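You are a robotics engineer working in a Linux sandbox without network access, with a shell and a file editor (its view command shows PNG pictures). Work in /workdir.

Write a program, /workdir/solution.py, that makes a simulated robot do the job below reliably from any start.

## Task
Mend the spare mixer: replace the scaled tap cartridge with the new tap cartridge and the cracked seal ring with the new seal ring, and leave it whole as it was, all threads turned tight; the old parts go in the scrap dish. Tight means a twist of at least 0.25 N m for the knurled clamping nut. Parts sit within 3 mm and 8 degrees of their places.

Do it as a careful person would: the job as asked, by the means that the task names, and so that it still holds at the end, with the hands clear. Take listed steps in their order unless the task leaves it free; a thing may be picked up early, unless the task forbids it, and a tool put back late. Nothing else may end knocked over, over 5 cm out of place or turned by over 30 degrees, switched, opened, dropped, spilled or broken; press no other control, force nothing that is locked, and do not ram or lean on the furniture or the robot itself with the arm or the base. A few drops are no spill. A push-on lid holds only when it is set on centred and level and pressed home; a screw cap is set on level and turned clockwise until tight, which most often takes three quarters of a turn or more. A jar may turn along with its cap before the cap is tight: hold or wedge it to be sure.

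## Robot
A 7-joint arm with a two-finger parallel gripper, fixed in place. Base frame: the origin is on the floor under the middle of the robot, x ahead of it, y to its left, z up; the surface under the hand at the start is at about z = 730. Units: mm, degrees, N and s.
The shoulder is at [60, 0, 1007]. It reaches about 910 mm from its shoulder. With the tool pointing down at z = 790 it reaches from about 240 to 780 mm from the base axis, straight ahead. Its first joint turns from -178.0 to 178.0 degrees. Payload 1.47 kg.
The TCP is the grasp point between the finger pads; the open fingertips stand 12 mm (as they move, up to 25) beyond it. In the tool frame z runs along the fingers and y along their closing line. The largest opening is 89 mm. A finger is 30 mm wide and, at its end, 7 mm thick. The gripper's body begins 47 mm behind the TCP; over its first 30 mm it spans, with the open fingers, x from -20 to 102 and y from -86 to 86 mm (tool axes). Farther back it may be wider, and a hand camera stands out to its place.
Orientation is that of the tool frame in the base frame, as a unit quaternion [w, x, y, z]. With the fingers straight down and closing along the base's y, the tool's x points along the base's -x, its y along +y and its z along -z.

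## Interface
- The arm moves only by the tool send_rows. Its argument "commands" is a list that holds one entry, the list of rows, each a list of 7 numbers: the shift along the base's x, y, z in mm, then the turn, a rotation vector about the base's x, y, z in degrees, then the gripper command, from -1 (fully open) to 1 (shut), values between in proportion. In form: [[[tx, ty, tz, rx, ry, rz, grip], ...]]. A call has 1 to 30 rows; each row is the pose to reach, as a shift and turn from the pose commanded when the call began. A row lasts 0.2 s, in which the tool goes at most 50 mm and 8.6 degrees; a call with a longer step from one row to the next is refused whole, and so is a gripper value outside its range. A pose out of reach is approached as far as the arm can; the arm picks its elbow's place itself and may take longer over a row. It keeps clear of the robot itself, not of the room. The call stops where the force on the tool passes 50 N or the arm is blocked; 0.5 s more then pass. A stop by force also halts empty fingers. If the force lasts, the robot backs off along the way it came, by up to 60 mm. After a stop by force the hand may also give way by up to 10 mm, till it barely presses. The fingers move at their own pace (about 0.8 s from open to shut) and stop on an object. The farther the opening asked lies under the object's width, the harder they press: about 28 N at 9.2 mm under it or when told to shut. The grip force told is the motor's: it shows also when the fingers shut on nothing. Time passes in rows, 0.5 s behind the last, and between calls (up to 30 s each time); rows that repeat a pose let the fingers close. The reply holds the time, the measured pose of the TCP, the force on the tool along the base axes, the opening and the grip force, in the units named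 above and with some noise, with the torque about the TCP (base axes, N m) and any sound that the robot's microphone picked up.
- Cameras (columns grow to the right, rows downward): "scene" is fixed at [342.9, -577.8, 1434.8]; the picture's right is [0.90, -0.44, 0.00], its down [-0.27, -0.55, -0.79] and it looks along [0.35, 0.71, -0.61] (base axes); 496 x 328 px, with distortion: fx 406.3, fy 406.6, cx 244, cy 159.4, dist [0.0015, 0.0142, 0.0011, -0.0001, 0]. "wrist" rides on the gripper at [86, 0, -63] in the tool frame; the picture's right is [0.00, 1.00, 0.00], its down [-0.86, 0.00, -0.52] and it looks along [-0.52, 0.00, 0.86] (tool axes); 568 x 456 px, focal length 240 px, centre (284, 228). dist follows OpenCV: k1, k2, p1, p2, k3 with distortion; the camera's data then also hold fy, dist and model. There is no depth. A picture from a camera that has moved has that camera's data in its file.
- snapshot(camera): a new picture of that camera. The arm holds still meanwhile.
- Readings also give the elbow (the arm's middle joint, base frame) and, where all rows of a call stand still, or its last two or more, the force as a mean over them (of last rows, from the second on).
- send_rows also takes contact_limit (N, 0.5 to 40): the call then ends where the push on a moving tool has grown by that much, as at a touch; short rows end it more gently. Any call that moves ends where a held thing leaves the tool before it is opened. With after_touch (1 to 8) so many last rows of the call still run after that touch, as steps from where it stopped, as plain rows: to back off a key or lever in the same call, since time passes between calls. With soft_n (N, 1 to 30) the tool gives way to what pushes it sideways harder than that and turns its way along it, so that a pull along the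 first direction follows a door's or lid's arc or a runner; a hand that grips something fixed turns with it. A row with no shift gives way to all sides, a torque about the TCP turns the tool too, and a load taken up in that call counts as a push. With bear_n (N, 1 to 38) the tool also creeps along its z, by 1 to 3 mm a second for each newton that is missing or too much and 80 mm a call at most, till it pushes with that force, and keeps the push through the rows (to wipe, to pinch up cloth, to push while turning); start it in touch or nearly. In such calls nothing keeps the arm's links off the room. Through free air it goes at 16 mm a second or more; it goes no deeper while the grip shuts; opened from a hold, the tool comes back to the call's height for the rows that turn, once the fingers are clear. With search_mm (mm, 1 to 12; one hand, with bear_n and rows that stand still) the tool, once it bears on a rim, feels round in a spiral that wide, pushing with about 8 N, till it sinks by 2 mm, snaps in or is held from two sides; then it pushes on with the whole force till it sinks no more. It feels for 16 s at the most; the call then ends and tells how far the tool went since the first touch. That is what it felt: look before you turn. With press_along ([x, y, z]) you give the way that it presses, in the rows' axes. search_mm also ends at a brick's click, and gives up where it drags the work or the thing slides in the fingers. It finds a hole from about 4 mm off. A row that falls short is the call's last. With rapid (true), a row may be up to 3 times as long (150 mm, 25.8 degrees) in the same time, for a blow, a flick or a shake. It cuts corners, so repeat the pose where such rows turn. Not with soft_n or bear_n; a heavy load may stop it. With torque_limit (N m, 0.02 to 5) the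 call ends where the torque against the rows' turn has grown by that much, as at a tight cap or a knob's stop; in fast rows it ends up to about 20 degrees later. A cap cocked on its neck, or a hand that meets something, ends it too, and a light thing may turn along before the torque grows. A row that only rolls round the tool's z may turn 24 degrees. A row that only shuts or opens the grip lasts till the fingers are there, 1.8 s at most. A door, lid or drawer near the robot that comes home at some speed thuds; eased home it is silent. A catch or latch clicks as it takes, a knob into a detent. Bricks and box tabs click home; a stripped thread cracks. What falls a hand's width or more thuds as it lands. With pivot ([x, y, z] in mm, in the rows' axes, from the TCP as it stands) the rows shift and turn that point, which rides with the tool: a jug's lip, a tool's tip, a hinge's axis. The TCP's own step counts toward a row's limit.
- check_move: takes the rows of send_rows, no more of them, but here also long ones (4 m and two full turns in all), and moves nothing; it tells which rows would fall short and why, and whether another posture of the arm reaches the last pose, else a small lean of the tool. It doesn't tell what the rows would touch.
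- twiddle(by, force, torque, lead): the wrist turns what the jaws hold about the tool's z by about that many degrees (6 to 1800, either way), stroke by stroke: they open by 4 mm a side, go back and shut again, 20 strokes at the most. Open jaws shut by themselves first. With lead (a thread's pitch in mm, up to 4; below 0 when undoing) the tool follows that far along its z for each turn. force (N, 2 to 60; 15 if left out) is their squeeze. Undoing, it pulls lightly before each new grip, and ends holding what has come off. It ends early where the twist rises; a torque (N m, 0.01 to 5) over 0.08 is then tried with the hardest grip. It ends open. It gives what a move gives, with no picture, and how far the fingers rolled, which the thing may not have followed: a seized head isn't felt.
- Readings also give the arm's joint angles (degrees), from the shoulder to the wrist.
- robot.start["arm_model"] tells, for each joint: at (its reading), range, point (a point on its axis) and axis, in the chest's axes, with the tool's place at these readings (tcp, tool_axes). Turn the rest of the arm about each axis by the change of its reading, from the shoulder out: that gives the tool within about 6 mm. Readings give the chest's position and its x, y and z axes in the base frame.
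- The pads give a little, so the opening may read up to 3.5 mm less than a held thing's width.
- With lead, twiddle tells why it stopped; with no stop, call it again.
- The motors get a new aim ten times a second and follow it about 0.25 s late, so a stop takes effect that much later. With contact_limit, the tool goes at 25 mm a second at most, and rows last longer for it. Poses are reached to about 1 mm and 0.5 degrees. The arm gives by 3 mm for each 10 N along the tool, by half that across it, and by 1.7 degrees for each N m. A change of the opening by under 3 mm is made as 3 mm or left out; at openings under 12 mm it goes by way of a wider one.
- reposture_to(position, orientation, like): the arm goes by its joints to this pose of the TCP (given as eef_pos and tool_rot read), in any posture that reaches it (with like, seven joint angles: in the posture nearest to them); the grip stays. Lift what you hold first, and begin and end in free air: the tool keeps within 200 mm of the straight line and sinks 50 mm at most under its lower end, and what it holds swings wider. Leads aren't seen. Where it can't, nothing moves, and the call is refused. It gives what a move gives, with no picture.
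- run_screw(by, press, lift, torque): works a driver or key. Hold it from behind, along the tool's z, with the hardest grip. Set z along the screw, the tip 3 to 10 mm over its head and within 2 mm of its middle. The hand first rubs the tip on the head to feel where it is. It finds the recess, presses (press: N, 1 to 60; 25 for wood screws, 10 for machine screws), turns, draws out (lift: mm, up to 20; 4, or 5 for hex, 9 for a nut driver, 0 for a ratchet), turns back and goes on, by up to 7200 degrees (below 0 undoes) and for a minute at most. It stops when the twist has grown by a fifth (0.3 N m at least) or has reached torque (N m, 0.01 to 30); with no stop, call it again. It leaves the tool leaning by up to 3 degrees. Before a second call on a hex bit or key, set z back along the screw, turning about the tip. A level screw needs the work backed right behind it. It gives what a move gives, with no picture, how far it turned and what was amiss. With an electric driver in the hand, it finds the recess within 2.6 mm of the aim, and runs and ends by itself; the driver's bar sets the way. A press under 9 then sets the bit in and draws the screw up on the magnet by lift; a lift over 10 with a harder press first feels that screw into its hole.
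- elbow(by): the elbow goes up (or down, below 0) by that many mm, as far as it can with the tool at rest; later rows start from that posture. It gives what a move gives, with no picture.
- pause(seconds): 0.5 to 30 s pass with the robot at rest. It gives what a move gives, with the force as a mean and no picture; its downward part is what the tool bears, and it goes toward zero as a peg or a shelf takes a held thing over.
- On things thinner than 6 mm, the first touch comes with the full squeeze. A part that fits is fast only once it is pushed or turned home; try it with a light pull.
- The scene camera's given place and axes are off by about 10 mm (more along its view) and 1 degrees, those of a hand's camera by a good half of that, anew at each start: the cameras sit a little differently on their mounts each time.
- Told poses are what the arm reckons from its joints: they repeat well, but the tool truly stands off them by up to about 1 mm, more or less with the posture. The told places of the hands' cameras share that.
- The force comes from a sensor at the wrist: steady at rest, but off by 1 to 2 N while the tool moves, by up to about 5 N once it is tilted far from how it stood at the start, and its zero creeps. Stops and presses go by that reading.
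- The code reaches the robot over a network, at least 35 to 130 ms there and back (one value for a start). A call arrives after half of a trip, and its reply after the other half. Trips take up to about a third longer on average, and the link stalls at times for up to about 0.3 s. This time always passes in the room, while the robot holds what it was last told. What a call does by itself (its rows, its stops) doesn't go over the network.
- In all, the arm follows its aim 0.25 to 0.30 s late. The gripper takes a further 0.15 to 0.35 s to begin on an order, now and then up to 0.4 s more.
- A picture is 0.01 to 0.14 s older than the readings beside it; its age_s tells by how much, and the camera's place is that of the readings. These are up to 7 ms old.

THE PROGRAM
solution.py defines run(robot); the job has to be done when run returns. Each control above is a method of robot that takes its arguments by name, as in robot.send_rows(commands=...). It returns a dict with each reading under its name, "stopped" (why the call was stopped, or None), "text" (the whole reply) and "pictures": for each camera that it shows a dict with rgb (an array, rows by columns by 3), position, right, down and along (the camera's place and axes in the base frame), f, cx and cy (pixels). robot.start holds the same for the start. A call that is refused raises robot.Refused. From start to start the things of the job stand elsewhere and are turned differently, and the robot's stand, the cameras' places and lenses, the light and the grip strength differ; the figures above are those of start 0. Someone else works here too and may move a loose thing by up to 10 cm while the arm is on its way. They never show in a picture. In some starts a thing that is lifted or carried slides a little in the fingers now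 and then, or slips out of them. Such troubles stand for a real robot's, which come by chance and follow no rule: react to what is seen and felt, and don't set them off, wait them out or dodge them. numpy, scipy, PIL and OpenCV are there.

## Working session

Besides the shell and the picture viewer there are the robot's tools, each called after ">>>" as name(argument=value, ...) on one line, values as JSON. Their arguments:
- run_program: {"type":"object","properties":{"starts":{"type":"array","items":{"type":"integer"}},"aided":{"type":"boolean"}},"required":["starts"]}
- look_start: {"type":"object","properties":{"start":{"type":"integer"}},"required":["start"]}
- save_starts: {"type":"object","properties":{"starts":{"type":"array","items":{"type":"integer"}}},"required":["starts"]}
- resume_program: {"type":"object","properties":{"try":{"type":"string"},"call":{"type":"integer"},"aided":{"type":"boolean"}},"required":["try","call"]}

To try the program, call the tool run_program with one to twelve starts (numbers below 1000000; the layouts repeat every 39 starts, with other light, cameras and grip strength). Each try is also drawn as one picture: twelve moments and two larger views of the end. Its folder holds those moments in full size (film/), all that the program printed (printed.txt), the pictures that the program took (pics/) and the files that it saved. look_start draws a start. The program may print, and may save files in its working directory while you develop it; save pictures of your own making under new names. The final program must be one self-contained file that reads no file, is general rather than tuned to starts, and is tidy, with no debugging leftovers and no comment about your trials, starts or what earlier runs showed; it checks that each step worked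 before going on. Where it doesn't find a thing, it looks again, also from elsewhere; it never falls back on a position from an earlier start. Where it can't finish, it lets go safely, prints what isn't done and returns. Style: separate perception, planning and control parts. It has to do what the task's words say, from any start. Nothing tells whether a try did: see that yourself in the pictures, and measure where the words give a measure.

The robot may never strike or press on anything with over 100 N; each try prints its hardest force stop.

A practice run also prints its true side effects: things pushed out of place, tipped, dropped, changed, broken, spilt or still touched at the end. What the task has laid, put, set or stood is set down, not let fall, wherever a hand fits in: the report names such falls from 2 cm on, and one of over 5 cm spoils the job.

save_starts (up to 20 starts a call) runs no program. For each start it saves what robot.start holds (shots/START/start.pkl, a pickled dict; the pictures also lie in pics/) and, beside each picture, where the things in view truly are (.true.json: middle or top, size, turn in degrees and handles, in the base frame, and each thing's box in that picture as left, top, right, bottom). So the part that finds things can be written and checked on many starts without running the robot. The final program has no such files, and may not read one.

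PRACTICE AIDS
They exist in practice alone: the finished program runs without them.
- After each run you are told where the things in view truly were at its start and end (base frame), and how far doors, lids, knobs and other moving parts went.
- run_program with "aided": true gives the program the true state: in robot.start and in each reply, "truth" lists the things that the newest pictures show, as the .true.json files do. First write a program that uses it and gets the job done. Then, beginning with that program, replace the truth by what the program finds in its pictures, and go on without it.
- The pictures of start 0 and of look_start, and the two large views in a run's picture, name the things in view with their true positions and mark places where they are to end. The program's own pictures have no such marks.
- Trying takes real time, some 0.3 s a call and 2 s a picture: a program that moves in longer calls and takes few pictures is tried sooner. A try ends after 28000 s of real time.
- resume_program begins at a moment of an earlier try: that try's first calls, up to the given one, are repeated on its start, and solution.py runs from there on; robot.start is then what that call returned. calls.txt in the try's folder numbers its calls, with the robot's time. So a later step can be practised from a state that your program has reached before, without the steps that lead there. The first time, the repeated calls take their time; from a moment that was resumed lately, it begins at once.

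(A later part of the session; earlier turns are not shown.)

```bash
cd /workdir; cat src/4_planning.py
```

```text
# =====================================================================================
# Planning
# =====================================================================================

DOWN = np.diag([-1.0, 1.0, -1.0, 1.0])
SHOULDER_AT = np.array([60.0, 0.0, 1007.0])
UPPER_ARM, FOREARM, FOREARM_CRANK, WRIST_OFFSET, TOOL_LENGTH = 297.7, 351.2, 12.7, 76.0, 247.0
ROOMY = 15.0
CRUISE_HEIGHT = 80.0

Posture = namedtuple("Posture", "wrist stretch bend roll")


def posture(tool):
    """How the arm stands at a tool pose with its elbow up: the wrist's place, bend and roll."""
    along = tool[:3, 2]
    flange = tool[:3, 3] - TOOL_LENGTH * along - SHOULDER_AT
    outward = forearm = level(heading(flange))
    for _ in range(6):
        aside = unit(forearm - along * (forearm @ along))
        wrist = flange - WRIST_OFFSET * aside
        stretch = float(np.linalg.norm(wrist))
        cosine = (FOREARM ** 2 + stretch ** 2 - UPPER_ARM ** 2) / (2 * FOREARM * stretch)
        slope = np.arcsin(wrist[2] / stretch) - np.arccos(min(cosine, 1.0)) - np.radians(FOREARM_CRANK)
        forearm = level(heading(wrist)) * np.cos(slope) + UP * np.sin(slope)
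    bend = np.degrees(np.arccos(np.clip(forearm @ along, -1, 1))) if aside @ outward > 0 else 0.0
    return Posture(wrist + SHOULDER_AT, stretch, bend, heading((aside @ tool[:3, 0], -aside @ tool[:3, 1])))


def reachable(tool, slack=0.0):
    """Whether the arm takes this pose well inside its limits; slack 1 uses up the margins."""
    arm = posture(tool)
    return (200 < arm.stretch < 638 + 7 * slack and arm.bend > 22 - 10 * slack
            and abs(arm.roll) < 150 + 30 * slack)


def pulled_in(tool):
    """The pose moved towards the robot as far as its reach needs."""
    for _ in range(60):
        if posture(tool).stretch < 637:
            break
        tool = shift(-5 * level(heading(tool[:3, 3] - SHOULDER_AT))) @ tool
    return tool


def lean_and_yaw(tool):
    """A tool's turn as a lean (a level rotation vector) after a yaw from pointing straight down."""
    along = tool[:3, 2]
    lean = unit(np.cross(along, UP)) * np.degrees(np.arccos(np.clip(-along[2], -1, 1)))
    return lean, heading(-(turn(-lean) @ tool)[:3, 0])


def lean_of(tool):
    return 180 - tilt_of(tool)


def line(start, end, roll=None, step=25.0):
    """The poses of a straight move; given the wrist's roll, it turns the way that the wrist can."""
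    (lean, yaw), (last_lean, last_yaw) = lean_and_yaw(start), lean_and_yaw(end)
    swing = wrap(heading(end[:3, 3] - SHOULDER_AT) - heading(start[:3, 3] - SHOULDER_AT))
    natural = 0.0 if roll is None else roll - posture(end).roll + swing
    twist = natural + wrap(last_yaw - yaw - natural)
    count = max(apart(start, end) / step, (abs(twist) + np.linalg.norm(last_lean - lean)) / 8, 1)
    return [shift(start[:3, 3] + share * (end - start)[:3, 3]) @ turn(lean + share * (last_lean - lean))
            @ turn(0, 0, yaw + share * twist) @ DOWN
            for share in np.linspace(0, 1, int(np.ceil(count)) + 1)[1:]]


def hand_points(opening, load=()):
    """Points all over the hand and its load, each a thing with its pose in the hand."""
    return np.vstack([skin_of(finger_shape(opening), 8), skin_of(palm_shape(opening) + camera_shape(), 15),
                      *(apply(hold, thing.skin) for thing, hold in load)])


def gaps(points, things, limit):
    """Each point's distance to the nearest of the things, up to a limit."""
    gap = np.full(len(points), float(limit))
    for thing in things:
        near = np.flatnonzero(((points - thing.middle) ** 2).sum(axis=1) < (thing.radius + limit) ** 2)
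        for solid in thing.shape if len(near) else ():
            local = apply(inverse(thing.pose @ solid.pose), points[near])
            gap[near] = np.minimum(gap[near], solid.distance(local))
    return gap


def clearance(tools, hand, things):
    """For each tool pose, the room between the things and the hand or the wrist."""
    points = np.vstack([apply(tool, hand) for tool in tools])
    wrists = np.array([posture(tool).wrist for tool in tools])
    return np.minimum(gaps(points, things, 25).reshape(len(tools), -1).min(axis=1),
                      gaps(wrists, things, 90) - 65)


def lowest(tool, hand):
    return float(apply(tool, hand)[:, 2].min())


def raised(tool, z):
    return pulled_in(shift(0, 0, max(z - tool[2, 3], 0)) @ tool)


def way_out(tool, hand, things):
    """The pose, near this one, from which the hand can go straight up; None if it is shut in."""
    need = min(ROOMY, clearance([tool], hand, things)[0]) - 2
    shifts = [0 * UP, -50 * tool[:3, 2], -100 * tool[:3, 2] if lean_of(tool) > 5 else 0 * UP,
              *(3 * UP + reach * level(angle) for reach in (20, 50, 100) for angle in range(0, 360, 30))]
    best = None, min(need, 2.0)
    for vector in shifts:
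        free = shift(vector) @ tool
        path = line(tool, free, step=10) + line(free, raised(free, TABLE + 260), step=15)
        room = clearance(path, hand, things).min()
        if room > best[1] and reachable(free, 1.0):
            if room >= need:
                return free
            best = free, room
    return best[0]


def route(start, roll, goal, hand, things):
    """The legs of a move that keeps clear of the things: straight if short, else up and over."""
    ends = clearance([start, goal], hand, things)
    direct = line(start, goal, roll, 10)
    if (np.linalg.norm((goal - start)[:2, 3]) < 30 and all(reachable(tool, 1.0) for tool in direct)
            and clearance(direct, hand, things).min() >= min(ROOMY, *ends) - 2
            and min(lowest(tool, hand) for tool in direct) > min(lowest(start, hand), lowest(goal, hand)) - 1):
        return [line(start, goal, roll)]
    out, back = way_out(start, hand, things), way_out(goal, hand, things)
    if out is not None and back is not None:
        for z in np.arange(min(out[2, 3], back[2, 3]), TABLE + 450, 20):
            high, far = raised(out, z), raised(back, z)
            cruise = [high] + line(high, far, roll, 15)
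            if (min(lowest(tool, hand) for tool in cruise) >= TABLE + CRUISE_HEIGHT
                    and all(reachable(tool, 1.0) for tool in cruise[1:])
                    and clearance(cruise, hand, things).min() >= ROOMY - 2):
                legs = [(start, out, None), (out, high, None), (high, far, roll), (far, back, None),
                        (back, goal, None)]
                return [line(*leg) for leg in legs if not np.allclose(leg[0], leg[1], atol=1e-3)]
    raise Trouble("there is no free way for the hand")


def viewpoint(points, distance, mount, hand, things, cost):
    """The tool pose with the least cost from which the camera sees the points, about so far off."""
    target, options = points.mean(axis=0), []
    others = [(thing.shape, thing.pose) for thing in things]
    for yaw in range(0, 360, 15):
        tool = turn(0, 0, yaw) @ DOWN
        tool = pulled_in(shift(target - apply(tool @ mount, (0, 0, distance))) @ tool)
        for _ in range(12):
            if clearance([tool], hand, things)[0] >= ROOMY:
                break
            tool = raised(tool, tool[2, 3] + 20)
        camera = tool @ mount
        local = apply(inverse(camera), points)
        seen = (np.abs(local[:, :2]) < local[:, 2:] * (1.05, 0.85)).all(axis=1)
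        seen &= ~hidden_by([(finger_shape(89) + palm_shape(89), tool), *others], points, camera[:3, 3])
        if reachable(tool):
            options.append((cost(tool, camera[:3, 3] - target) + 300 * (1 - seen.mean()), yaw, tool))
    if not options:
        raise Trouble("there is no place to look from")
    return min(options)[2]


def hand_on(grip, spin, pitch=0.0):
    """The tool's pose in the frame of a part that it holds."""
    pinch, inset = (grip.tips, 0.0) if pitch == 0 else (grip.pinch, min(grip.pinch - 2.5, 9.0))
    return (turn(0, 0, spin) @ shift(0, grip.aside, pinch) @ turn(0, pitch, 0) @ DOWN
            @ shift(0, 0, inset - fingertip(grip.width)))


def kept_off_floor(tool, grip, floor):
    """The pose moved so that a leaning finger's lower corner stays off the floor."""
    fingers = skin_of(finger_shape(grip.width), 30)
    if lowest(tool, fingers) < floor + 2:
        tool = tool @ shift(np.sign(tool[2, 0]) * min(10.0, lean_of(tool) / 3), 0, 0)
    return shift(0, 0, max(0.0, floor + 2 - lowest(tool, fingers))) @ tool


def backed_off(tool, part, grip):
    """The pose along the tool's axis at which the fingertips are clear of the part."""
    nearest = apply(inverse(tool), part.points)[:, 2].min()
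    return tool @ shift(0, 0, min(0.0, nearest - fingertip(grip.opening) - 14))


def strain(tool, room):
    """A cost for a tool pose: little room, lean, and a wrist rolled far."""
    return 2 * max(0.0, 14 - room) + 0.4 * lean_of(tool) + (posture(tool).roll / 60) ** 2


def grasps(part, grip, pitches, world):
    """The tool poses that can take the part as it lies, each with its cost, best first."""
    fixed = world.on_mixer(part)
    floor = world.floor_at(part.middle)
    things = world.known(*world.stack()) if fixed else world.known(part)
    hand, options = hand_points(grip.opening), []
    for spin, pitch in itertools.product(grip.spins, pitches):
        ideal = part.pose @ hand_on(grip, spin, pitch)
        tool = kept_off_floor(ideal, grip, floor)
        entry = backed_off(tool, part, grip)
        if (lean_of(tool) < 66 and tool[2, 3] - ideal[2, 3] < 8 and lowest(tool, hand) > floor + 1
                and reachable(tool) and reachable(entry, 0.5)):
            room = room_for(line(entry, tool, step=20) + [entry], hand, things, world)
            if room > 4:
                options.append((strain(tool, room), tool))
    return sorted(options, key=lambda option: option[0])


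def room_for(tools, hand, things, world):
    """The least clearance at these poses, where the dish's floor counts as a floor."""
    lift = shift(0, 0, 0 if world.within_dish(tools[0][:3, 3]) < -20 else 6)
    return clearance([lift @ tool for tool in tools], hand, things).min()


def transfer(part, grip, pitches, goals, world):
    """The best way to take the part and bring it to one of the goals, which come with their costs.

    Gives the tool pose that takes it and the goal, or None.
    """
    best = np.inf, None
    for cost, tool in grasps(part, grip, pitches, world)[:30]:
        if cost < best[0]:
            extra, goal = best_goal(part, grip, inverse(part.pose) @ tool, goals, world, best[0] - cost)
            if goal is not None:
                best = cost + extra - 1, (tool, goal)
    return best[1]


def best_goal(part, grip, holding, goals, world, limit=np.inf):
    """Of the goals, the one that is best reached with the tool so posed in the part's frame."""
    hand, best, tried = hand_points(grip.opening), (limit, None), 0
    for cost, goal in goals:
        tool = goal @ holding
        if cost >= best[0] or tried > 40:
            break
        if (cost + strain(tool, ROOMY) < best[0] and reachable(tool) and reachable(shift(0, 0, 45) @ tool, 0.5)
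                and lowest(tool, hand) > world.floor_at(goal[:3, 3]) + 1):
            tried += 1
            things = world.known(part, *(world.stack() if goal[2, 3] > TABLE + 80 else ()))
            room = room_for([tool, tool @ shift(0, 0, -30)], hand, things, world)
            if room > 4 and cost + strain(tool, room) < best[0]:
                best = cost + strain(tool, room), goal
    return best


def free_spots(part, world, rest=np.eye(4)):
    """Poses for the part on the open table, each with its cost, best first."""
    mixer = world.mixer.pose[:3, 3]
    places = mixer + grid(400, 25)
    reach = np.linalg.norm((places - SHOULDER_AT)[:, :2], axis=1)
    things = world.known(part)
    room = np.minimum(gaps(places + 20 * UP, things, 120), gaps(places + 100 * UP, things, 120))
    costs = 0.1 * np.linalg.norm(places - mixer, axis=1) + 0.4 * (100 - room).clip(0)
    usable = np.flatnonzero((reach > 330) & (reach < 660) & (room > 65) & (world.within_table(places) > 90))
    options = []
    for index in usable[np.argsort(costs[usable])][:25]:
        for yaw in range(0, 360, 30):
            pose = upright(*places[index], yaw) @ rest
            options.append((costs[index] + 0.5 * (70 - gaps(apply(pose, part.skin[::5]), things, 70).min()), pose))
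    return sorted(options, key=lambda option: option[0])


def dish_spots(part, world, rest=np.eye(4)):
    """Poses for the part in the dish, each with its cost, best first."""
    options, things = [], world.known(part, world.dish)
    for x, y, yaw in itertools.product(range(-45, 46, 15), range(-24, 25, 12), range(0, 360, 30)):
        pose = world.dish.pose @ upright(x, y, DISH_FLOOR, yaw) @ rest
        points = apply(pose, part.skin[::3])
        inside, room = world.within_dish(points).min(), gaps(points, things, 60).min()
        if inside > 6 and room > 5:
            options.append((0.4 * (40 - min(inside, 40)) + 0.3 * (60 - room), pose))
    return sorted(options, key=lambda option: option[0])


def turned_round(pose):
    """A round part's goal in all its turns."""
    return [(0.0, pose @ turn(0, 0, yaw)) for yaw in range(0, 360, 15)]


def levelling(ring, cartridge, bottom, pitches, things):
    """How to take a hanging ring from outside, level it and lower it round its cartridge.

    Gives the cost and the tool's poses: to come in, to take it, and on the way down to the height
    of its underside at the bottom; or None.  A pitch of 0 has the tool square to the ring.
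    """
    ring = ring @ turn(180, 0, 0) @ shift(0, 0, -8) if ring[2, 2] < 0 else ring
    middle, tilt, axis = apply(ring, (0, 0, 4)), tilt_of(ring), cartridge[:3, 3]
    direction = heading(ring[:3, 2]) if tilt > 10 else heading(middle - axis)
    squared = turn(unit(np.cross(UP, ring[:3, 2])) * tilt) @ turn(0, 0, direction)
    clear = max(middle[2] + 2.5, axis[2] + SHOULDER + 6) if tilt > 10 or middle[2] > axis[2] + SHOULDER else middle[2] + 3
    flat = turn(0, 0, direction)
    stations = [shift(middle) @ squared, shift(middle + 2.5 * UP) @ squared, shift(*middle[:2], clear) @ flat,
                shift(*axis[:2], clear) @ flat, shift(*axis[:2], bottom + 4) @ flat]
    hand, options = hand_points(ROUND_GRIP.opening), []
    for spin, pitch in itertools.product((0, 180) if tilt > 10 else ALL_ROUND[::2], pitches):
        holding = (turn(0, -pitch * tilt, 0) @ turn(0, 0, spin) @ DOWN
                   @ shift(0, 0, 4 - fingertip(ROUND_GRIP.width)))
        tools = [station @ holding for station in stations]
        tools.insert(0, tools[0] @ shift(0, 0, -45))
        if all(reachable(tool) for tool in tools):
            room = clearance(tools[:-1] + [shift(0, 0, 10) @ tools[-1]], hand, things).min()
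            if room > 3:
                options.append((strain(tools[1], room) + strain(tools[-1], room) + 3 * pitch, len(options), tools))
    return (min(options)[0], min(options)[2]) if options else None
```

```bash
cd /workdir; cat dev/lib.py; echo ------; cat dev/base.py; echo ------; cat dev/t4.py; echo -----; cat dev/t5.py; echo; echo -----; cat dev/lay.py; cat dev/mt.py; ls runs; ls runs/029_start13; ls shots/0 shots/0/pics
```

```text
import glob,pickle,os
import numpy as np,cv2
np.set_printoptions(precision=2,suppress=True,linewidth=200)
for f in sorted(glob.glob('/workdir/src/[0-8]_*.py')): exec(compile(open(f).read(),f,'exec'))
NOM=np.eye(4); _a=np.radians(31.15); NOM[:3,:3]=np.c_[[0,1,0],[-np.cos(_a),0,-np.sin(_a)],[-np.sin(_a),0,np.cos(_a)]]; NOM[:3,3]=[86,0,-63]
def oldview(f,mode='eef',fix=np.eye(4)):
    d=pickle.load(open(f,'rb'))
    C=np.eye(4); C[:3,:3]=np.c_[d['right'],d['down'],d['along']]; C[:3,3]=d['position']
    u,s,vt=np.linalg.svd(C[:3,:3]); C[:3,:3]=u@vt
    T=np.eye(4); T[:3,:3]=d['R']; T[:3,3]=d['p']
    if mode=='mix': T[:3,:3]=(C@inverse(NOM))[:3,:3]
    if mode!='cam': C=T@NOM
    w=d['width']/2; e=np.interp(d['width'],[0,20,35,45,55,70,89],[24.2,25.1,24.4,23.5,21.9,18.7,12])
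    m=[Block((-17,s*(w+.5),e+2),(17,s*(w+16),-40)) for s in(-1,1)]
    v=View(d,C@fix,[(m,T)]); v.d=d; v.tool=T; v.name=f; v.truth={t['name']:t for t in d['truth'] or []}
    return v
def draw(v,items,centre,half=80,k=4,others=()):
    c=np.round(v.project(np.array(centre,float))).astype(int); x0,y0=c-half
    im=np.clip((v.rgb/255.)**0.7*255*1.3,0,255).astype(np.uint8)[:,:,::-1]
    M=np.array([[k,0,-x0*k],[0,k,-y0*k]],float)
    im=cv2.warpAffine(im,M,(2*half*k,2*half*k),flags=cv2.INTER_CUBIC)
    for i,(sh,po) in enumerate(items):
        P,N=v.outline(sh,po,[it for j,it in enumerate(items) if j!=i]+list(others))
        for u in v.project(apply(po,P)):
            cv2.circle(im,tuple(np.round((u-[x0,y0])*k*16).astype(int)),14,(0,255,0),-1,cv2.LINE_AA,4)
    cv2.putText(im,getattr(v,'name','')[-18:],(4,14),0,0.45,(0,255,255),1)
    return im
def sheet(ims,cols,out='/workdir/tmp/m.png'):
    ims=list(ims)
    while len(ims)%cols: ims.append(ims[0]*0)
    cv2.imwrite(out,np.vstack([np.hstack(ims[r:r+cols]) for r in range(0,len(ims),cols)]))
def placed(shape,pose):
    import copy
    out=[]
    for s in shape:
        s=copy.copy(s); s.pose=pose@s.pose; out.append(s)
    return out
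def dims(sets,shape,reach=2.5):
    """sets: list of (views,pose,others). prints LSQ corrections of the shape's dimensions"""
    for si,s in enumerate(shape):
        A=[];b=[];W=[]
        for views,pose,others in sets:
          for v in views:
            rest=[o for o in shape if o is not s]
            P,N=v.outline([s],pose,[(rest,pose),*others],1.5)
            if len(P)<3: continue
            px=v.project(apply(pose,P)); off,sure=v.nearest_edges(px,N,reach)
            L=apply(inverse(s.pose),P); G=pose@s.pose
            g=np.stack([((v.project(apply(G,L+e*0.1))-px)*N).sum(1)*10 for e in np.eye(3)],1)
            if isinstance(s,Block):
                J=np.concatenate([g*(abs(L-s.low)<1e-4),g*(abs(L-s.high)<1e-4)],1)
            else:
                r=np.hypot(L[:,0],L[:,1]); gr=(g[:,:2]*L[:,:2]).sum(1)/r; n=len(s.outline)
                J=np.zeros((len(P),2*n+3)); J[:,-3:]=g*(0 if np.allclose(s.pose[:2,3],0) else 1)
                done=np.zeros(len(P),bool)
                for i in s.rims:
                    m=(abs(r-s.outline[i,0])<1e-4)&(abs(L[:,2]-s.outline[i,1])<1e-4); done|=m
                    J[m,2*i]=gr[m]; J[m,2*i+1]=g[m,2]
                for i in s.flanks:
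                    t=(L[:,2]-s.outline[i,1])/(s.outline[i+1,1]-s.outline[i,1])
                    m=~done&(t>0)&(t<1)&(abs(r-(s.outline[i,0]*(1-t)+s.outline[i+1,0]*t))<1e-3)
                    J[m,2*i]=gr[m]*(1-t[m]); J[m,2*i+2]=gr[m]*t[m]
            A.append(J);b.append(off);W.append(sure)
        if not A: continue
        A=np.vstack(A);b=np.concatenate(b);W0=np.concatenate(W); x=np.zeros(A.shape[1])
        for wd in (3,2,1,.7,.7):
            W=W0/(1+((b-A@x)/wd)**2)**2
            x=np.linalg.solve(A.T@(A*W[:,None])+np.eye(len(x))*.3,A.T@(W*b))
        if isinstance(s,Block): print(si,'block',s.low+x[:3],s.high+x[3:],'n',len(b),'w %.2f'%W.mean())
        else: print(si,'lathe',[(i,tuple(np.round(s.outline[i]+x[2*i:2*i+2],1).tolist()),round(float(W[abs(A[:,2*i])>1e-9].mean()),2)) for i in range(len(s.outline)) if abs(A[:,2*i]).sum()>0],'shift',x[-3:],'n',len(b))
------
import numpy as np, cv2, pickle
from scipy.spatial.transform import Rotation as Rot
np.set_printoptions(precision=1,suppress=True,linewidth=200)
DOWN=np.diag([-1.,1.,-1.])
def rz(d): return Rot.from_euler('z',d,degrees=True).as_matrix()
def ry(d): return Rot.from_euler('y',d,degrees=True).as_matrix()
def rx(d): return Rot.from_euler('x',d,degrees=True).as_matrix()
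def qmat(q): return Rot.from_quat([q[1],q[2],q[3],q[0]]).as_matrix()
def wrap(a): return (a+180)%360-180
def yawof(R):
    M=R@DOWN.T
    return np.degrees(np.arctan2(M[1,0],M[0,0]))
class A:
    def __init__(s,robot,grip=-1):
        s.r=robot; s.last=robot.start; s.grip=grip; s.n=0
        s.truth={}
        s.upd(robot.start); s.sync()
    def sync(s): s.cp=s.p.copy(); s.cR=s.R.copy()
    def upd(s,r,tag=None):
        s.last=r; s.n+=1
        s.p=np.array(r['eef_pos'],float); s.R=qmat(r['tool_rot']); s.F=np.array(r['contact_force']); s.w=r['width']
        for t in r.get('truth',[]) or []:
            s.truth[t['name']]=t
        if tag is not None:
            extra=[l for l in r['text'].split('\n') if not l.split(':')[0] in ('time_s','eef_pos','tool_rot','contact_force','wrist_torque','width','gripper_force','elbow','chest position','chest axes','joint angles','mean force') and not l.startswith('joints allow')]
            print(f"[{s.n-1} {tag}] p={s.p} y={yawof(s.R):.1f} F={s.F} Tz={r['wrist_torque'][2]} w={r['width']} g={r['gripper_force']:.0f} j7={r['joint angles'][6]:.0f}",' | '.join(e.split('; the commanded')[0] for e in extra)[:300])
        return r
    def rows(s,rows,tag=None,**k):
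        rows=np.array(rows,float)
        r=s.upd(s.r.send_rows(commands=[rows.tolist()],**k),tag)
        if r['stopped'] or 'soft_n' in k or 'bear_n' in k or 'out of reach' in r['text']:
            d=rows[-1,:3]
            if r['stopped'] and "row's line" in r['stopped'] and np.linalg.norm(d)>0.1 and not rows[:,3:6].any():
                s.cp=s.cp+d*np.dot(s.p-s.cp,d)/np.dot(d,d)
            else: s.sync()
        else:
            s.cp=s.cp+rows[-1,:3]; s.cR=Rot.from_rotvec(rows[-1,3:6],degrees=True).as_matrix()@s.cR
        return r
    def go(s,p=None,R=None,grip=None,step=30,astep=7.5,tag=None,hold=1,**k):
        p=s.cp if p is None else np.array(p,float); R=s.cR if R is None else R
        if grip is not None: s.grip=grip
        while True:
            d=p-s.cp; w=Rot.from_matrix(R@s.cR.T).as_rotvec(degrees=True)
            n=int(max(1,np.ceil(np.linalg.norm(d)/step),np.ceil(np.linalg.norm(w)/astep)))
            m=min(n,30-hold)
            rows=[[*(d*(i+1)/n),*(w*(i+1)/n),s.grip] for i in range(m)]
            if m==n: rows+=[rows[-1]]*hold
            r=s.rows(rows,tag,**k)
            if (r['stopped'] or 'out of reach' in r['text']) and not tag: print('!!',r['stopped'],r['text'][-300:])
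            if m==n or r['stopped'] or 'out of reach' in r['text']: return r
    def roll(s,deg,dz=0,step=20,tag=None,**k):
        n=int(np.ceil(abs(deg)/step))
        return s.rows([[0,0,dz*(i+1)/n,0,0,deg*(i+1)/n,s.grip] for i in range(n)],tag,**k)
    def width(s,w,n=2,tag=None):
        s.grip=float(np.clip(1-2*w/89,-1,1))
        return s.rows([[0,0,0,0,0,0,s.grip]]*n,tag)
    def snap(s,name,cam='wrist'):
        r=s.r.snapshot(camera=cam); s.n+=1
        for t in r.get('truth',[]) or []:
            s.truth[t['name']]=t
        d=dict(r['pictures'][cam]); d['p']=s.p; d['R']=s.R; d['width']=s.last['width']; d['truth']=r.get('truth')
        pickle.dump(d,open(f'{name}.pkl','wb'))
        cv2.imwrite(f'{name}.png',d['rgb'][:,:,::-1])
        return d
    def look(s,target,dist,yaw=0,pitch=0,**k):
        R=rz(yaw)@ry(-(pitch-31.1))@DOWN
        ax=R@np.array([-0.517,0,0.856])
        cam=np.array(target)-ax*dist
        return s.go(cam-R@np.array([86,0,-63]),R,**k)
    def tr(s,*names):
        for n,t in s.truth.items():
            if not names or any(k in n for k in names): print('   TRUTH',n,t.get('centre'),t['yaw'],t.get('tilt'),t.get('foot_top_z'))
    def touch(s,dz,lim=5,tag='touch',step=2):
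        n=int(np.ceil(abs(dz)/step))
        return s.rows([[0,0,dz*(i+1)/n,0,0,0,s.grip] for i in range(n)],tag,contact_limit=lim)
    def rep(s,p,yaw,j7):
        q=Rot.from_matrix(rz(yaw)@DOWN).as_quat()
        az=np.degrees(np.arctan2(p[1],p[0]))
        s.upd(s.r.reposture_to(position=list(map(float,p)),orientation=[q[3],*q[:3]],like=[az,0,0,80,0,80,j7]),'rep'); s.cp=np.array(p,float); s.cR=rz(yaw)@DOWN
------
exec(open('dev/lib.py').read())
import sys
M=mixer_shape(); H=handle_shape(); D=dome_shape()
S=M+placed(H,shift(0,0,146))+placed(D,shift(0,0,104))
sets=[];cs=[];ds=[];rs=[];ks=[]
for s,xy in ((13,(615,58)),(24,(615,8)),(36,(615,7))):
    V=[oldview(f'runs/029_start{s}/v{k:02d}.pkl','mix') for k in range(1,12)]
    po,q,fix=fit(S,upright(*xy,730,-90),V,(5,5,0,0,0,3),slide=12,mount=(8,8,8,1,1,1))
    print(s,po[:3,3],heading(po[:3,0]),'q %.3f'%q,fix[:3,3],turn_between(np.eye(4),fix))
    sets.append((V,po,[]))
    W=[oldview(f'runs/029_start{s}/v{k:02d}.pkl','mix',fix) for k in (0,12,13,14,15,16,17,18)]
    print([np.log(np.median(v.rgb.reshape(-1,3),0)[1:]/np.median(v.rgb.reshape(-1,3),0)[0]) for v in W])
    T={}
    for v in V+W: T.update(v.truth)
    c=T['new tap cartridge']; p,q,_=fit(cartridge_shape(),upright(*c['centre'][:2],730,c['yaw']),W[1:5]+V,(3,3,0,0,0,5),[(S,po)],slide=4); print('cart',c['centre'],c['yaw'],p[:3,3],heading(p[:3,0]),q); cs.append((W[1:5]+V,p,[(S,po)]))
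    c=T['new seal ring']; p,q,_=fit(ring_shape(),upright(*c['centre'][:2],730),W+V,(3,3,0,0,0,0),[(S,po)],slide=4); print('ring',c['centre'],p[:3,3],q); rs.append((W+V,p,[(S,po)]))
    c=T['scrap dish']; p,q,_=fit(dish_shape(),upright(*c.get('top',c.get('centre'))[:2],730,c['yaw']),W+V,(3,3,0,0,0,3),[(S,po)],slide=4); print('dish',c,p[:3,3],heading(p[:3,0]),q); ds.append((W+V,p,[(S,po)]))
dims(sets,S); print('cart'); dims(cs,cartridge_shape()); print('ring'); dims(rs,ring_shape()); print('dish'); dims(ds,dish_shape())
V,po,_=sets[0]
sheet([draw(V[k],[(S,po)],apply(po,[70,0,100]),110,2) for k in (0,4,5,6,9,10)]+[draw(cs[i][0][k],[(cartridge_shape(),cs[i][1])],apply(cs[i][1],[0,0,35]),55,4) for i,k in ((0,1),(1,1),(1,3),(2,1),(2,3))]+[draw(ds[0][0][6],[(dish_shape(),ds[0][1])],ds[0][1][:3,3],110,2)],4)
-----
exec(open('dev/lib.py').read())
M=mixer_shape(); H=handle_shape(); D=dome_shape(); C=cartridge_shape(); N=nut_shape(); R=ring_shape()
def ov(r,n,fix=np.eye(4)): return oldview(f'runs/{r}_start1/{n}.pkl','mix',fix)
L=[('016',n) for n in 'a2 a5 b0 b1 b2 b3'.split()]+[('025','k06'),('025','k07'),('026','k22'),('027','t0'),('027','t3'),('028','h00'),('028','h9'),('022','k05')]
V=[ov(*l) for l in L]
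po,q,fix=fit(M,upright(615,7.6,730,-90),V,(5,5,0,0,0,3),slide=12,mount=(8,8,8,1,1,1))
print(po[:3,3],heading(po[:3,0]),q,fix[:3,3],turn_between(np.eye(4),fix)); pickle.dump((po,fix),open('tmp/cal1.pkl','wb'))
dims([([V[i] for i in (2,3,4,5)],po,[])],M)
ims=[draw(V[i],[(M,po)],apply(po,[0,0,90]),75,3) for i in (2,3,4)]
def on(z,yaw=0): return po@upright(0,0,z,yaw)
def show(name,S,sets):
    print(name); dims(sets,S)
    for W,p,o in sets[:3]: ims.append(draw(W[0],[(S,p)],apply(p,[0,0,20]),75,3,o))
show('nut',N,[([ov('027',n,fix) for n in('t4','u0','u2')],on(111),[(C,on(92))]),([ov('026','n0',fix),ov('026','n1',fix)],upright(429.2,181.4,730),[])])
show('dome',D,[([ov('027','d7',fix),ov('028','h00',fix)],on(104),[(C,on(92))]),([ov('027','d1',fix)],upright(430.5,60,730),[])])
show('handle',H,[([ov('028','h9',fix)],on(146),[]),([ov('028','h1',fix),ov('028','h0',fix)],upright(431,-60,730,-90),[])])
show('cart',C,[([ov('026','k22',fix),ov('026','k21',fix),ov('025','k06',fix)],on(92),[(M,po)])])
V=[oldview(f'runs/029_start13/v{k:02d}.pkl','mix') for k in range(1,12)]
S=M+placed(H,shift(0,0,146))+placed(D,shift(0,0,104))
p,q,f=fit(S,upright(615,58,730,-90),V,(5,5,0,0,0,3),slide=12,mount=(8,8,8,1,1,1)); dims([(V,p,[])],S)
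ims+= [draw(V[k],[(S,p)],apply(p,[110,0,90]),75,3) for k in (9,7)]
sheet(ims,4)

-----
import json,glob,pickle,numpy as np
np.set_printoptions(precision=0,suppress=True,linewidth=200)
for s in range(39):
    T={}
    for f in glob.glob(f'shots/{s}/pics/*.true.json'):
        for t in json.load(open(f))['things']: T[t['name']]=t
    st=pickle.load(open(f'shots/{s}/start.pkl','rb'))
    m=np.array(T['dome cover']['centre']); y=np.radians(T['dome cover']['yaw']); R=np.array([[np.cos(y),np.sin(y)],[-np.sin(y),np.cos(y)]])
    def rel(n,k='centre'):
        if n not in T: return 'none'
        p=np.array(T[n].get(k,T[n].get('centre'))); q=R@(p-m)[:2]
        return f"({q[0]:5.0f},{q[1]:5.0f}) r{np.hypot(p[0]-60,p[1]):4.0f} y{T[n]['yaw']:5.0f}"
    print(s,np.array(st['eef_pos']),m,T['dome cover']['yaw'],'cart',rel('new tap cartridge'),'ring',rel('new seal ring'),'dish',rel('scrap dish','top'),[n for n in T if n not in('dome cover','new tap cartridge','new seal ring','scrap dish','tap handle')])
import sys,cv2,numpy as np
# usage: mt.py out cols scale files...
out,cols,sc=sys.argv[1],int(sys.argv[2]),float(sys.argv[3])
ims=[]
for f in sys.argv[4:]:
    crop=None
    if '@' in f: f,c=f.split('@'); crop=list(map(int,c.split(',')))
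    im=cv2.imread(f)
    if crop: im=im[crop[1]:crop[3],crop[0]:crop[2]]
    im=np.clip((im/255.)**0.75*255*1.25,0,255).astype(np.uint8)
    im=cv2.resize(im,None,fx=sc,fy=sc,interpolation=cv2.INTER_CUBIC)
    cv2.putText(im,'/'.join(f.split('/')[-2:])[:-4],(5,16),0,0.5,(0,255,255),1)
    ims.append(im)
h=max(i.shape[0] for i in ims);w=max(i.shape[1] for i in ims)
ims=[cv2.copyMakeBorder(i,0,h-i.shape[0],0,w-i.shape[1],0) for i in ims]
while len(ims)%cols: ims.append(ims[0]*0)
cv2.imwrite(out,np.vstack([np.hstack(ims[r:r+cols]) for r in range(0,len(ims),cols)]))
002_start1
004_start0
005_start0
006_start0
007_start0
008_start0
009_start0
010_start0
011_start1
012_start1
013_start1
014_start1
015_start1
016_start1
017_start1
018_start1
019_start1
020_start1
021_start1
022_start1
023_start1
024_start1
025_start1
026_start1
027_start1
028_start1
029_start13
029_start24
029_start36
030_start0
calls.txt
film
film.png
pics
printed.txt
solution.py
v00.pkl
v00.png
v01.pkl
v01.png
v02.pkl
v02.png
v03.pkl
v03.png
v04.pkl
v04.png
v05.pkl
v05.png
v06.pkl
v06.png
v07.pkl
v07.png
v08.pkl
v08.png
v09.pkl
v09.png
v10.pkl
v10.png
v11.pkl
v11.png
v12.pkl
v12.png
v13.pkl
v13.png
v14.pkl
v14.png
v15.pkl
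v15.png
v16.pkl
v16.png
v17.pkl
v17.png
v18.pkl
v18.png
shots/0:
pics
start.pkl

shots/0/pics:
000_scene.json
000_scene.png
000_scene.true.json
000_wrist.json
000_wrist.png
000_wrist.true.json
```

View /workdir/start0/pics/000_scene.png

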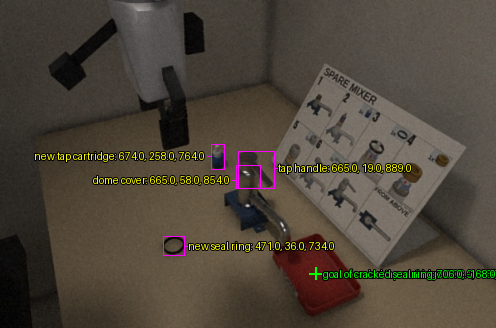

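View /workdir/start0/pics/000_wrist.png

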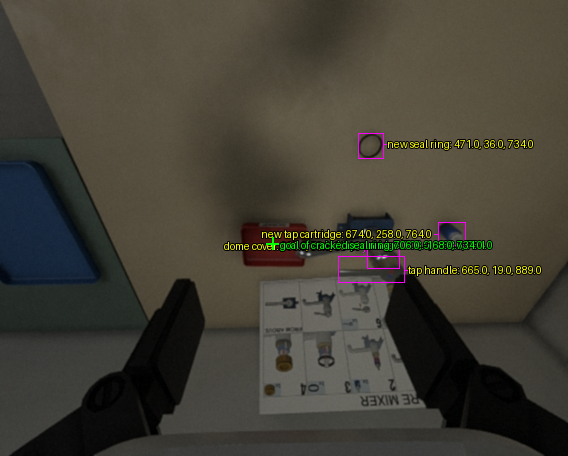

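```bash
cd /workdir; for i in 17 18 19 20; do echo "--- e$i"; cat dev/e$i.py; done; for r in 025 026 027 028; do echo "=== $r"; grep -v TRUTH runs/${r}_start1/printed.txt | cut -c1-330 | head -50; done
```

```text
--- e17
def run(robot):
    a=A(robot,-0.2); a.snap('z','scene'); T=a.truth
    mx,my=614.5,7.6
    R=rz(-180)@DOWN
    a.go([*a.cp[:2],965]); x,y=506,96
    a.go([x,y+16,965],R); a.width(26); a.go([x,y+16,790]); a.snap('k00'); a.go([x,y+16,757.5],step=10); a.width(0,tag='grip'); a.snap('k01'); a.tr('new seal')
    a.go([x,y+16,965],step=20); a.snap('k02'); a.tr('new seal')
    a.go([mx,my+26.7,965]); a.go([mx,my+26.7,896]); a.snap('k03'); a.tr('new seal')
    a.touch(-12,2,step=0.6); a.snap('k04'); a.tr('new seal')
    a.width(14,tag='open'); a.snap('k05'); a.tr('new seal')
    a.go([mx,my+26.7,930]); a.width(62)
    R=rz(-90)@DOWN
    a.go([mx,my,930],R); a.snap('k06'); a.tr('new seal')
    def pose(c,th,d=20):
        Rr=rx(-th)@R
        return np.array(c)-Rr[:,2]*d,Rr
    c=[mx,my+4.5,854]
    a.go(*pose(c,31,65),tag='pre'); a.snap('k07'); print(a.last['joint angles'])
    a.go(*pose(c,31),tag='in'); a.width(0,tag='grip'); a.snap('k08'); a.tr('new seal')
    for cc,th in (([mx,my+4.5,857],31),([mx,my+3.5,861],15),([mx,my+1,865],0),([mx,my,865],0),([mx,my,855],0)):
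        a.go(*pose(cc,th),step=3,astep=4,tag='lev'); a.snap(f'k1{31-th}_{cc[2]}'); a.tr('new seal')
    a.touch(-22,3,step=0.8); a.snap('k20'); a.tr('new seal')
--- e18
def run(robot):
    a=A(robot,-0.39); a.snap('z','scene'); T=a.truth
    mx,my=614.5,7.6
    R=rz(-90)@DOWN
    def pose(c,th,d=20):
        Rr=rx(-th)@R
        return np.array(c)-Rr[:,2]*d,Rr
    c=[mx,my+8.3,863]
    a.go(*pose(c,6),tag='in'); a.width(0,tag='grip'); a.snap('k08'); a.tr('new seal')
    for cc,th in (([mx,my+8,866],6),([mx,my,866],0),([mx,my,855],0)):
        a.go(*pose(cc,th),step=3,astep=4,tag='lev'); a.snap(f'k1{31-th}_{cc[2]}'); a.tr('new seal')
    a.touch(-22,3,step=0.8); a.snap('k20'); a.tr('new seal')
    if a.p[2]>860:
        a.rows([[0,0,0,0,0,0,1]]*3,'search',bear_n=5,search_mm=2.5); a.snap('k21'); a.tr('new seal')
    a.width(60); a.go([*a.cp[:2],965]); a.snap('k22'); a.tr('new seal')
    # nut
    x,y=430,181
    a.go([x,y,965],R); a.width(66); a.go([x,y,760]); a.snap('n0'); a.width(0,tag='nut'); a.snap('n1'); a.tr('nut')
    a.go([x,y,965]); a.go([mx,my,965]); a.go([mx,my,925]); a.snap('n2'); a.tr('nut')
    a.touch(-45,4,step=1.5); a.snap('n3'); a.tr('nut')
    a.touch(-20,4,step=1); a.snap('n4'); a.tr('nut')
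--- e19
def run(robot):
    a=A(robot,1); a.snap('z','scene'); T=a.truth
    mx,my=614.8,7.6
    R=rz(-90)@DOWN
    a.width(60); a.go([mx,my,873.5],R); a.go([mx,my,873.5],rz(-50)@DOWN); 
    for k in range(6):
        a.width(0,tag='grip'); 
        r=a.roll(-270,-1.5*270/360,tag='do',step=10,torque_limit=0.3); a.snap(f't{k}'); a.tr('nut'); print(r['wrist_torque'])
        if r['stopped']: break
        a.width(58); a.roll(270)
    r=robot.pause(seconds=0.5); print(r['text'])
    for k in range(3):
        r=a.roll(-8,0,tag='more',step=2,torque_limit=0.5); print(r['wrist_torque']); a.snap(f'u{k}'); a.tr('nut')
    a.width(62); a.go([mx,my,965]); a.roll(wrap(-90-yawof(a.R)) if a.last['joint angles'][6]<80 else (-90-yawof(a.R))%360,tag='back')
    x,y=431,60
    a.go([x,y,965],R); a.width(74); a.go([x,y,758]); a.width(0,tag='dome'); a.snap('d1'); a.tr('dome')
    a.go([x,y,965]); a.go([mx,my,965]); a.go([mx,my,920]); a.snap('d2'); a.tr('dome')
    a.touch(-45,4,step=1.5); a.snap('d3'); a.tr('dome')
    for i in range(4):
        a.touch(-20,(4,8,16,30)[i],step=1); a.snap(f'd{4+i}'); a.tr('dome')
--- e20
def run(robot):
    a=A(robot,1); a.snap('z','scene'); T=a.truth
    mx,my=615,7.5
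    R=rz(-90)@DOWN
    a.width(70); a.go([mx,my,965],R); a.snap('h00')
    x,y=431,-60
    a.go([x,y,965],R); a.width(66); a.go([x,y,820]); a.snap('h0'); a.go([x,y,756]); a.width(0,tag='handle'); a.snap('h1'); a.tr('handle')
    a.go([x,y,965]); a.go([mx,my,965]); a.go([mx,my,925],rz(-95)@DOWN); a.snap('h2'); a.tr('handle')
    a.touch(-30,4,step=1); a.snap('h3'); a.tr('handle')
    for i in range(4):
        r=a.touch(-20,(8,16,24,32)[i],step=1); a.snap(f'h{4+i}'); a.tr('handle')
        if 'snap' in r['text']: break
    a.width(66); a.go([mx,my,980]); a.snap('h9'); a.tr('handle')
=== 025
[8 grip] p=[506.5 112.2 757.2] y=179.8 F=[ 0.5  0.5 -0.4] Tz=0.03 w=9.8 g=28 j7=41 
[15 touch] p=[614.3  34.5 888.9] y=-180.0 F=[0.5 0.3 0. ] Tz=0.01 w=9.8 g=28 j7=23 stopped in row 15: the force on the tool changed by as much as was asked
[17 open] p=[614.3  34.6 889.1] y=-180.0 F=[0.6 0.6 0. ] Tz=0.0 w=13.7 g=0 j7=23 
[23 pre] p=[614.9  45.8 910.5] y=-90.2 F=[ 0.   0.2 -0.4] Tz=0.01 w=61.6 g=0 j7=-46 
[-26.0, 39.0, 57.0, 92.1, -58.2, 88.7, -46.5]
[25 in] p=[614.3  23.1 870.9] y=-89.9 F=[ 0.   0.3 -0.5] Tz=0.02 w=61.6 g=0 j7=-45 
[26 grip] p=[614.8  22.5 871.2] y=-89.9 F=[-0.1  0.  -0.5] Tz=0.02 w=47.6 g=28 j7=-45 
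[28 lev] p=[614.9  22.2 874.4] y=-89.9 F=[ 0.  -0.1 -0.4] Tz=0.0 w=47.6 g=28 j7=-45 
[30 lev] p=[614.6  16.3 880.4] y=-89.8 F=[ 0.4  0.1 -0.2] Tz=-0.01 w=47.6 g=28 j7=-53 
[32 lev] p=[614.6   8.9 885.4] y=-90.0 F=[ 0.6  0.4 -0.4] Tz=0.0 w=47.6 g=28 j7=-61 
[34 lev] p=[615.    7.2 885.3] y=-90.0 F=[ 0.7  0.2 -0.5] Tz=0.0 w=47.6 g=28 j7=-61 
[36 lev] p=[614.9   7.5 874.9] y=-90.0 F=[ 0.6  0.4 -0.3] Tz=0.01 w=47.6 g=28 j7=-61 
[38 touch] p=[614.7   7.4 864.8] y=-90.0 F=[0.5 0.1 0. ] Tz=0.02 w=47.6 g=28 j7=-60 stopped in row 17: the force on the tool changed by as much as was asked
=== 026
[2 in] p=[614.1  18.3 882.5] y=-90.2 F=[ 0.5  0.4 -0.4] Tz=0.0 w=61.6 g=0 j7=-57 
[3 grip] p=[614.   18.1 882.9] y=-90.2 F=[ 0.6  0.3 -0.3] Tz=0.0 w=48.0 g=27 j7=-57 
[5 lev] p=[614.9  17.5 886.3] y=-90.2 F=[ 0.4  0.3 -0.7] Tz=0.01 w=48.0 g=28 j7=-57 
[7 lev] p=[615.2   7.6 886.8] y=-90.2 F=[ 0.8  0.2 -0.1] Tz=0.0 w=48.0 g=27 j7=-61 
[9 lev] p=[614.5   7.1 874.8] y=-90.2 F=[ 0.6  0.2 -0.2] Tz=0.02 w=48.0 g=28 j7=-61 
[11 touch] p=[614.8   7.8 870.7] y=-90.2 F=[ 0.6  0.4 -0.5] Tz=0.02 w=48.0 g=28 j7=-61 stopped in row 8: the force on the tool changed by as much as was asked
[13 search] p=[614.2   9.  856.2] y=-90.2 F=[ 0.7 -5.5  5.9] Tz=-0.07 w=48.0 g=28 j7=-60 the tool went since the first touch: [-0.4, 1.2, -0.4]
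[22 nut] p=[428.8 185.2 757.7] y=-90.9 F=[ 0.4  0.4 -0.4] Tz=0.0 w=47.2 g=27 j7=-32 
[28 touch] p=[613.3  11.5 877.1] y=-90.8 F=[ 0.6  0.4 -1.4] Tz=0.02 w=47.2 g=28 j7=-63 
[30 touch] p=[614.7  11.7 873.2] y=-90.8 F=[ 1.3  0.5 -0.3] Tz=0.04 w=47.2 g=27 j7=-63 stopped in row 7: the force on the tool changed by as much as was asked
=== 027
[5 grip] p=[613.5   8.1 873.6] y=-49.9 F=[ 2.8  2.2 -0.2] Tz=-0.01 w=46.8 g=28 j7=-100 
[6 do] p=[613.7   6.4 872.4] y=40.2 F=[ 1.4 -1.8 -0.3] Tz=0.02 w=46.8 g=27 j7=148 
[-0.08, 0.1, 0.02]
[10 grip] p=[613.7   8.2 873.4] y=-49.7 F=[ 2.4  2.5 -0.3] Tz=0.0 w=46.8 g=27 j7=-101 
[11 do] p=[613.7   6.4 871.9] y=39.9 F=[ 1.5 -1.7 -0.3] Tz=0.03 w=46.4 g=27 j7=148 
[-0.04, 0.1, 0.03]
[15 grip] p=[613.8   8.2 871.4] y=-49.9 F=[ 3.1  2.3 -0.4] Tz=-0.02 w=46.8 g=28 j7=-101 
[16 do] p=[613.4   6.1 870.3] y=39.8 F=[ 2.3 -1.3 -0.3] Tz=-0.04 w=46.4 g=28 j7=148 
[-0.37, -0.29, -0.04]
[20 grip] p=[613.7   8.3 870.7] y=-49.8 F=[ 2.7  2.6 -0.4] Tz=0.05 w=46.4 g=28 j7=-100 
[21 do] p=[613.4   6.2 869.4] y=39.9 F=[ 2.9 -1.9  0.2] Tz=-0.03 w=46.4 g=28 j7=148 
[0.25, 0.55, -0.03]
[25 grip] p=[613.6   8.3 869.5] y=-49.9 F=[ 3.5  3.4 -0.3] Tz=-0.03 w=46.4 g=28 j7=-100 
[26 do] p=[613.8   8.6 869.4] y=-66.3 F=[1.5 2.5 0.8] Tz=-0.27 w=46.4 g=28 j7=-86 stopped in row 4: the torque grew by the amount asked
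[-0.33, 0.68, -0.27]
time_s: 352.9
eef_pos: [613.8, 8.6, 869.4]
tool_rot: [0.0, 0.545, 0.839, 0.001]
contact_force: [0.8, 1.6, 1.2]
mean force: [1.0, 1.97, 0.4]
wrist_torque: [-0.28, 0.7, -0.19]
width: 46.4
gripper_force: 28.1
joint angles: [-52.4, 41.9, 66.0, 102.5, -42.4, 64.7, -86.0]
elbow: [226.8, -137.9, 1211.0]
chest position: [-0.0, -0.0, 1007.1]
chest axes: [[1.0, 0.0, 0.0], [0.0, 1.0, 0.0], [0.0, 0.0, 1.0]]
[28 more] p=[613.9   8.7 869.3] y=-69.1 F=[ 2.   2.1 -0.3] Tz=-0.02 w=46.4 g=28 j7=-83 stopped in row 3: the torque grew by the amount asked
[0.11, -0.38, -0.02]
[30 more] p=[613.9   8.7 869.3] y=-70.3 F=[ 1.7  2.1 -0.3] Tz=-0.26 w=46.4 g=27 j7=-82 stopped in row 3: the torque grew by the amount asked
[0.09, -0.39, -0.26]
[32 more] p=[613.9   9.  869.2] y=-71.4 F=[2.  1.1 0.2] Tz=-0.2 w=46.4 g=28 j7=-81 stopped in row 3: the torque grew by the amount asked
[-0.15, 0.7, -0.2]
[36 back] p=[614.9   7.8 964.4] y=-90.3 F=[ 0.5  0.3 -0.5] Tz=0.01 w=62.0 g=0 j7=-68 
[40 dome] p=[430.6  59.7 758.2] y=-89.5 F=[0.6 0.7 0. ] Tz=0.01 w=52.6 g=28 j7=-56 
[46 touch] p=[615.2   7.  875.2] y=-89.5 F=[ 0.6  0.6 -0.6] Tz=0.01 w=52.6 g=28 j7=-68 
[48 touch] p=[614.9   7.4 863.4] y=-89.5 F=[0.4 0.6 0. ] Tz=0.01 w=52.6 g=28 j7=-67 stopped in row 14: the force on the tool changed by as much as was asked
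[50 touch] p=[615.    7.3 863.4] y=-89.5 F=[0.1 0.3 0.5] Tz=0.01 w=52.6 g=28 j7=-67 stopped in row 6: the force on the tool changed by as much as was asked
[52 touch] p=[615.1   7.4 863.3] y=-89.5 F=[-0.9  0.1  1.4] Tz=0.01 w=52.6 g=28 j7=-67 stopped in row 10: the force on the tool changed by as much as was asked
[54 touch] p=[614.9   7.4 861.9] y=-89.5 F=[0.1 0.5 0.4] Tz=-0.01 w=52.6 g=27 j7=-67 heard: snap | stopped in row 17: the force on the tool changed by as much as was asked
=== 028
[10 handle] p=[431.3 -60.1 755.5] y=-90.1 F=[ 0.6  0.5 -0.4] Tz=0.01 w=44.1 g=28 j7=-75 
[16 touch] p=[614.7   7.6 913.2] y=-95.1 F=[-0.5  0.6 -0.5] Tz=0.02 w=44.1 g=28 j7=-65 stopped in row 14: the force on the tool changed by as much as was asked
[18 touch] p=[614.4   7.6 902.6] y=-95.1 F=[0.4 0.2 0.1] Tz=0.02 w=44.1 g=28 j7=-64 stopped in row 17: the force on the tool changed by as much as was asked
[20 touch] p=[614.5   7.7 902.6] y=-94.9 F=[0.2 0.1 0. ] Tz=0.02 w=44.1 g=28 j7=-64 stopped in row 10: the force on the tool changed by as much as was asked
[22 touch] p=[614.5   7.7 902.5] y=-95.1 F=[-0.7 -0.2  1.3] Tz=0.02 w=44.1 g=28 j7=-64 stopped in row 14: the force on the tool changed by as much as was asked
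[24 touch] p=[614.8   8.6 894.2] y=-94.9 F=[-10.6  -0.1  22. ] Tz=0.0 w=44.1 g=27 j7=-64 heard: snap
```

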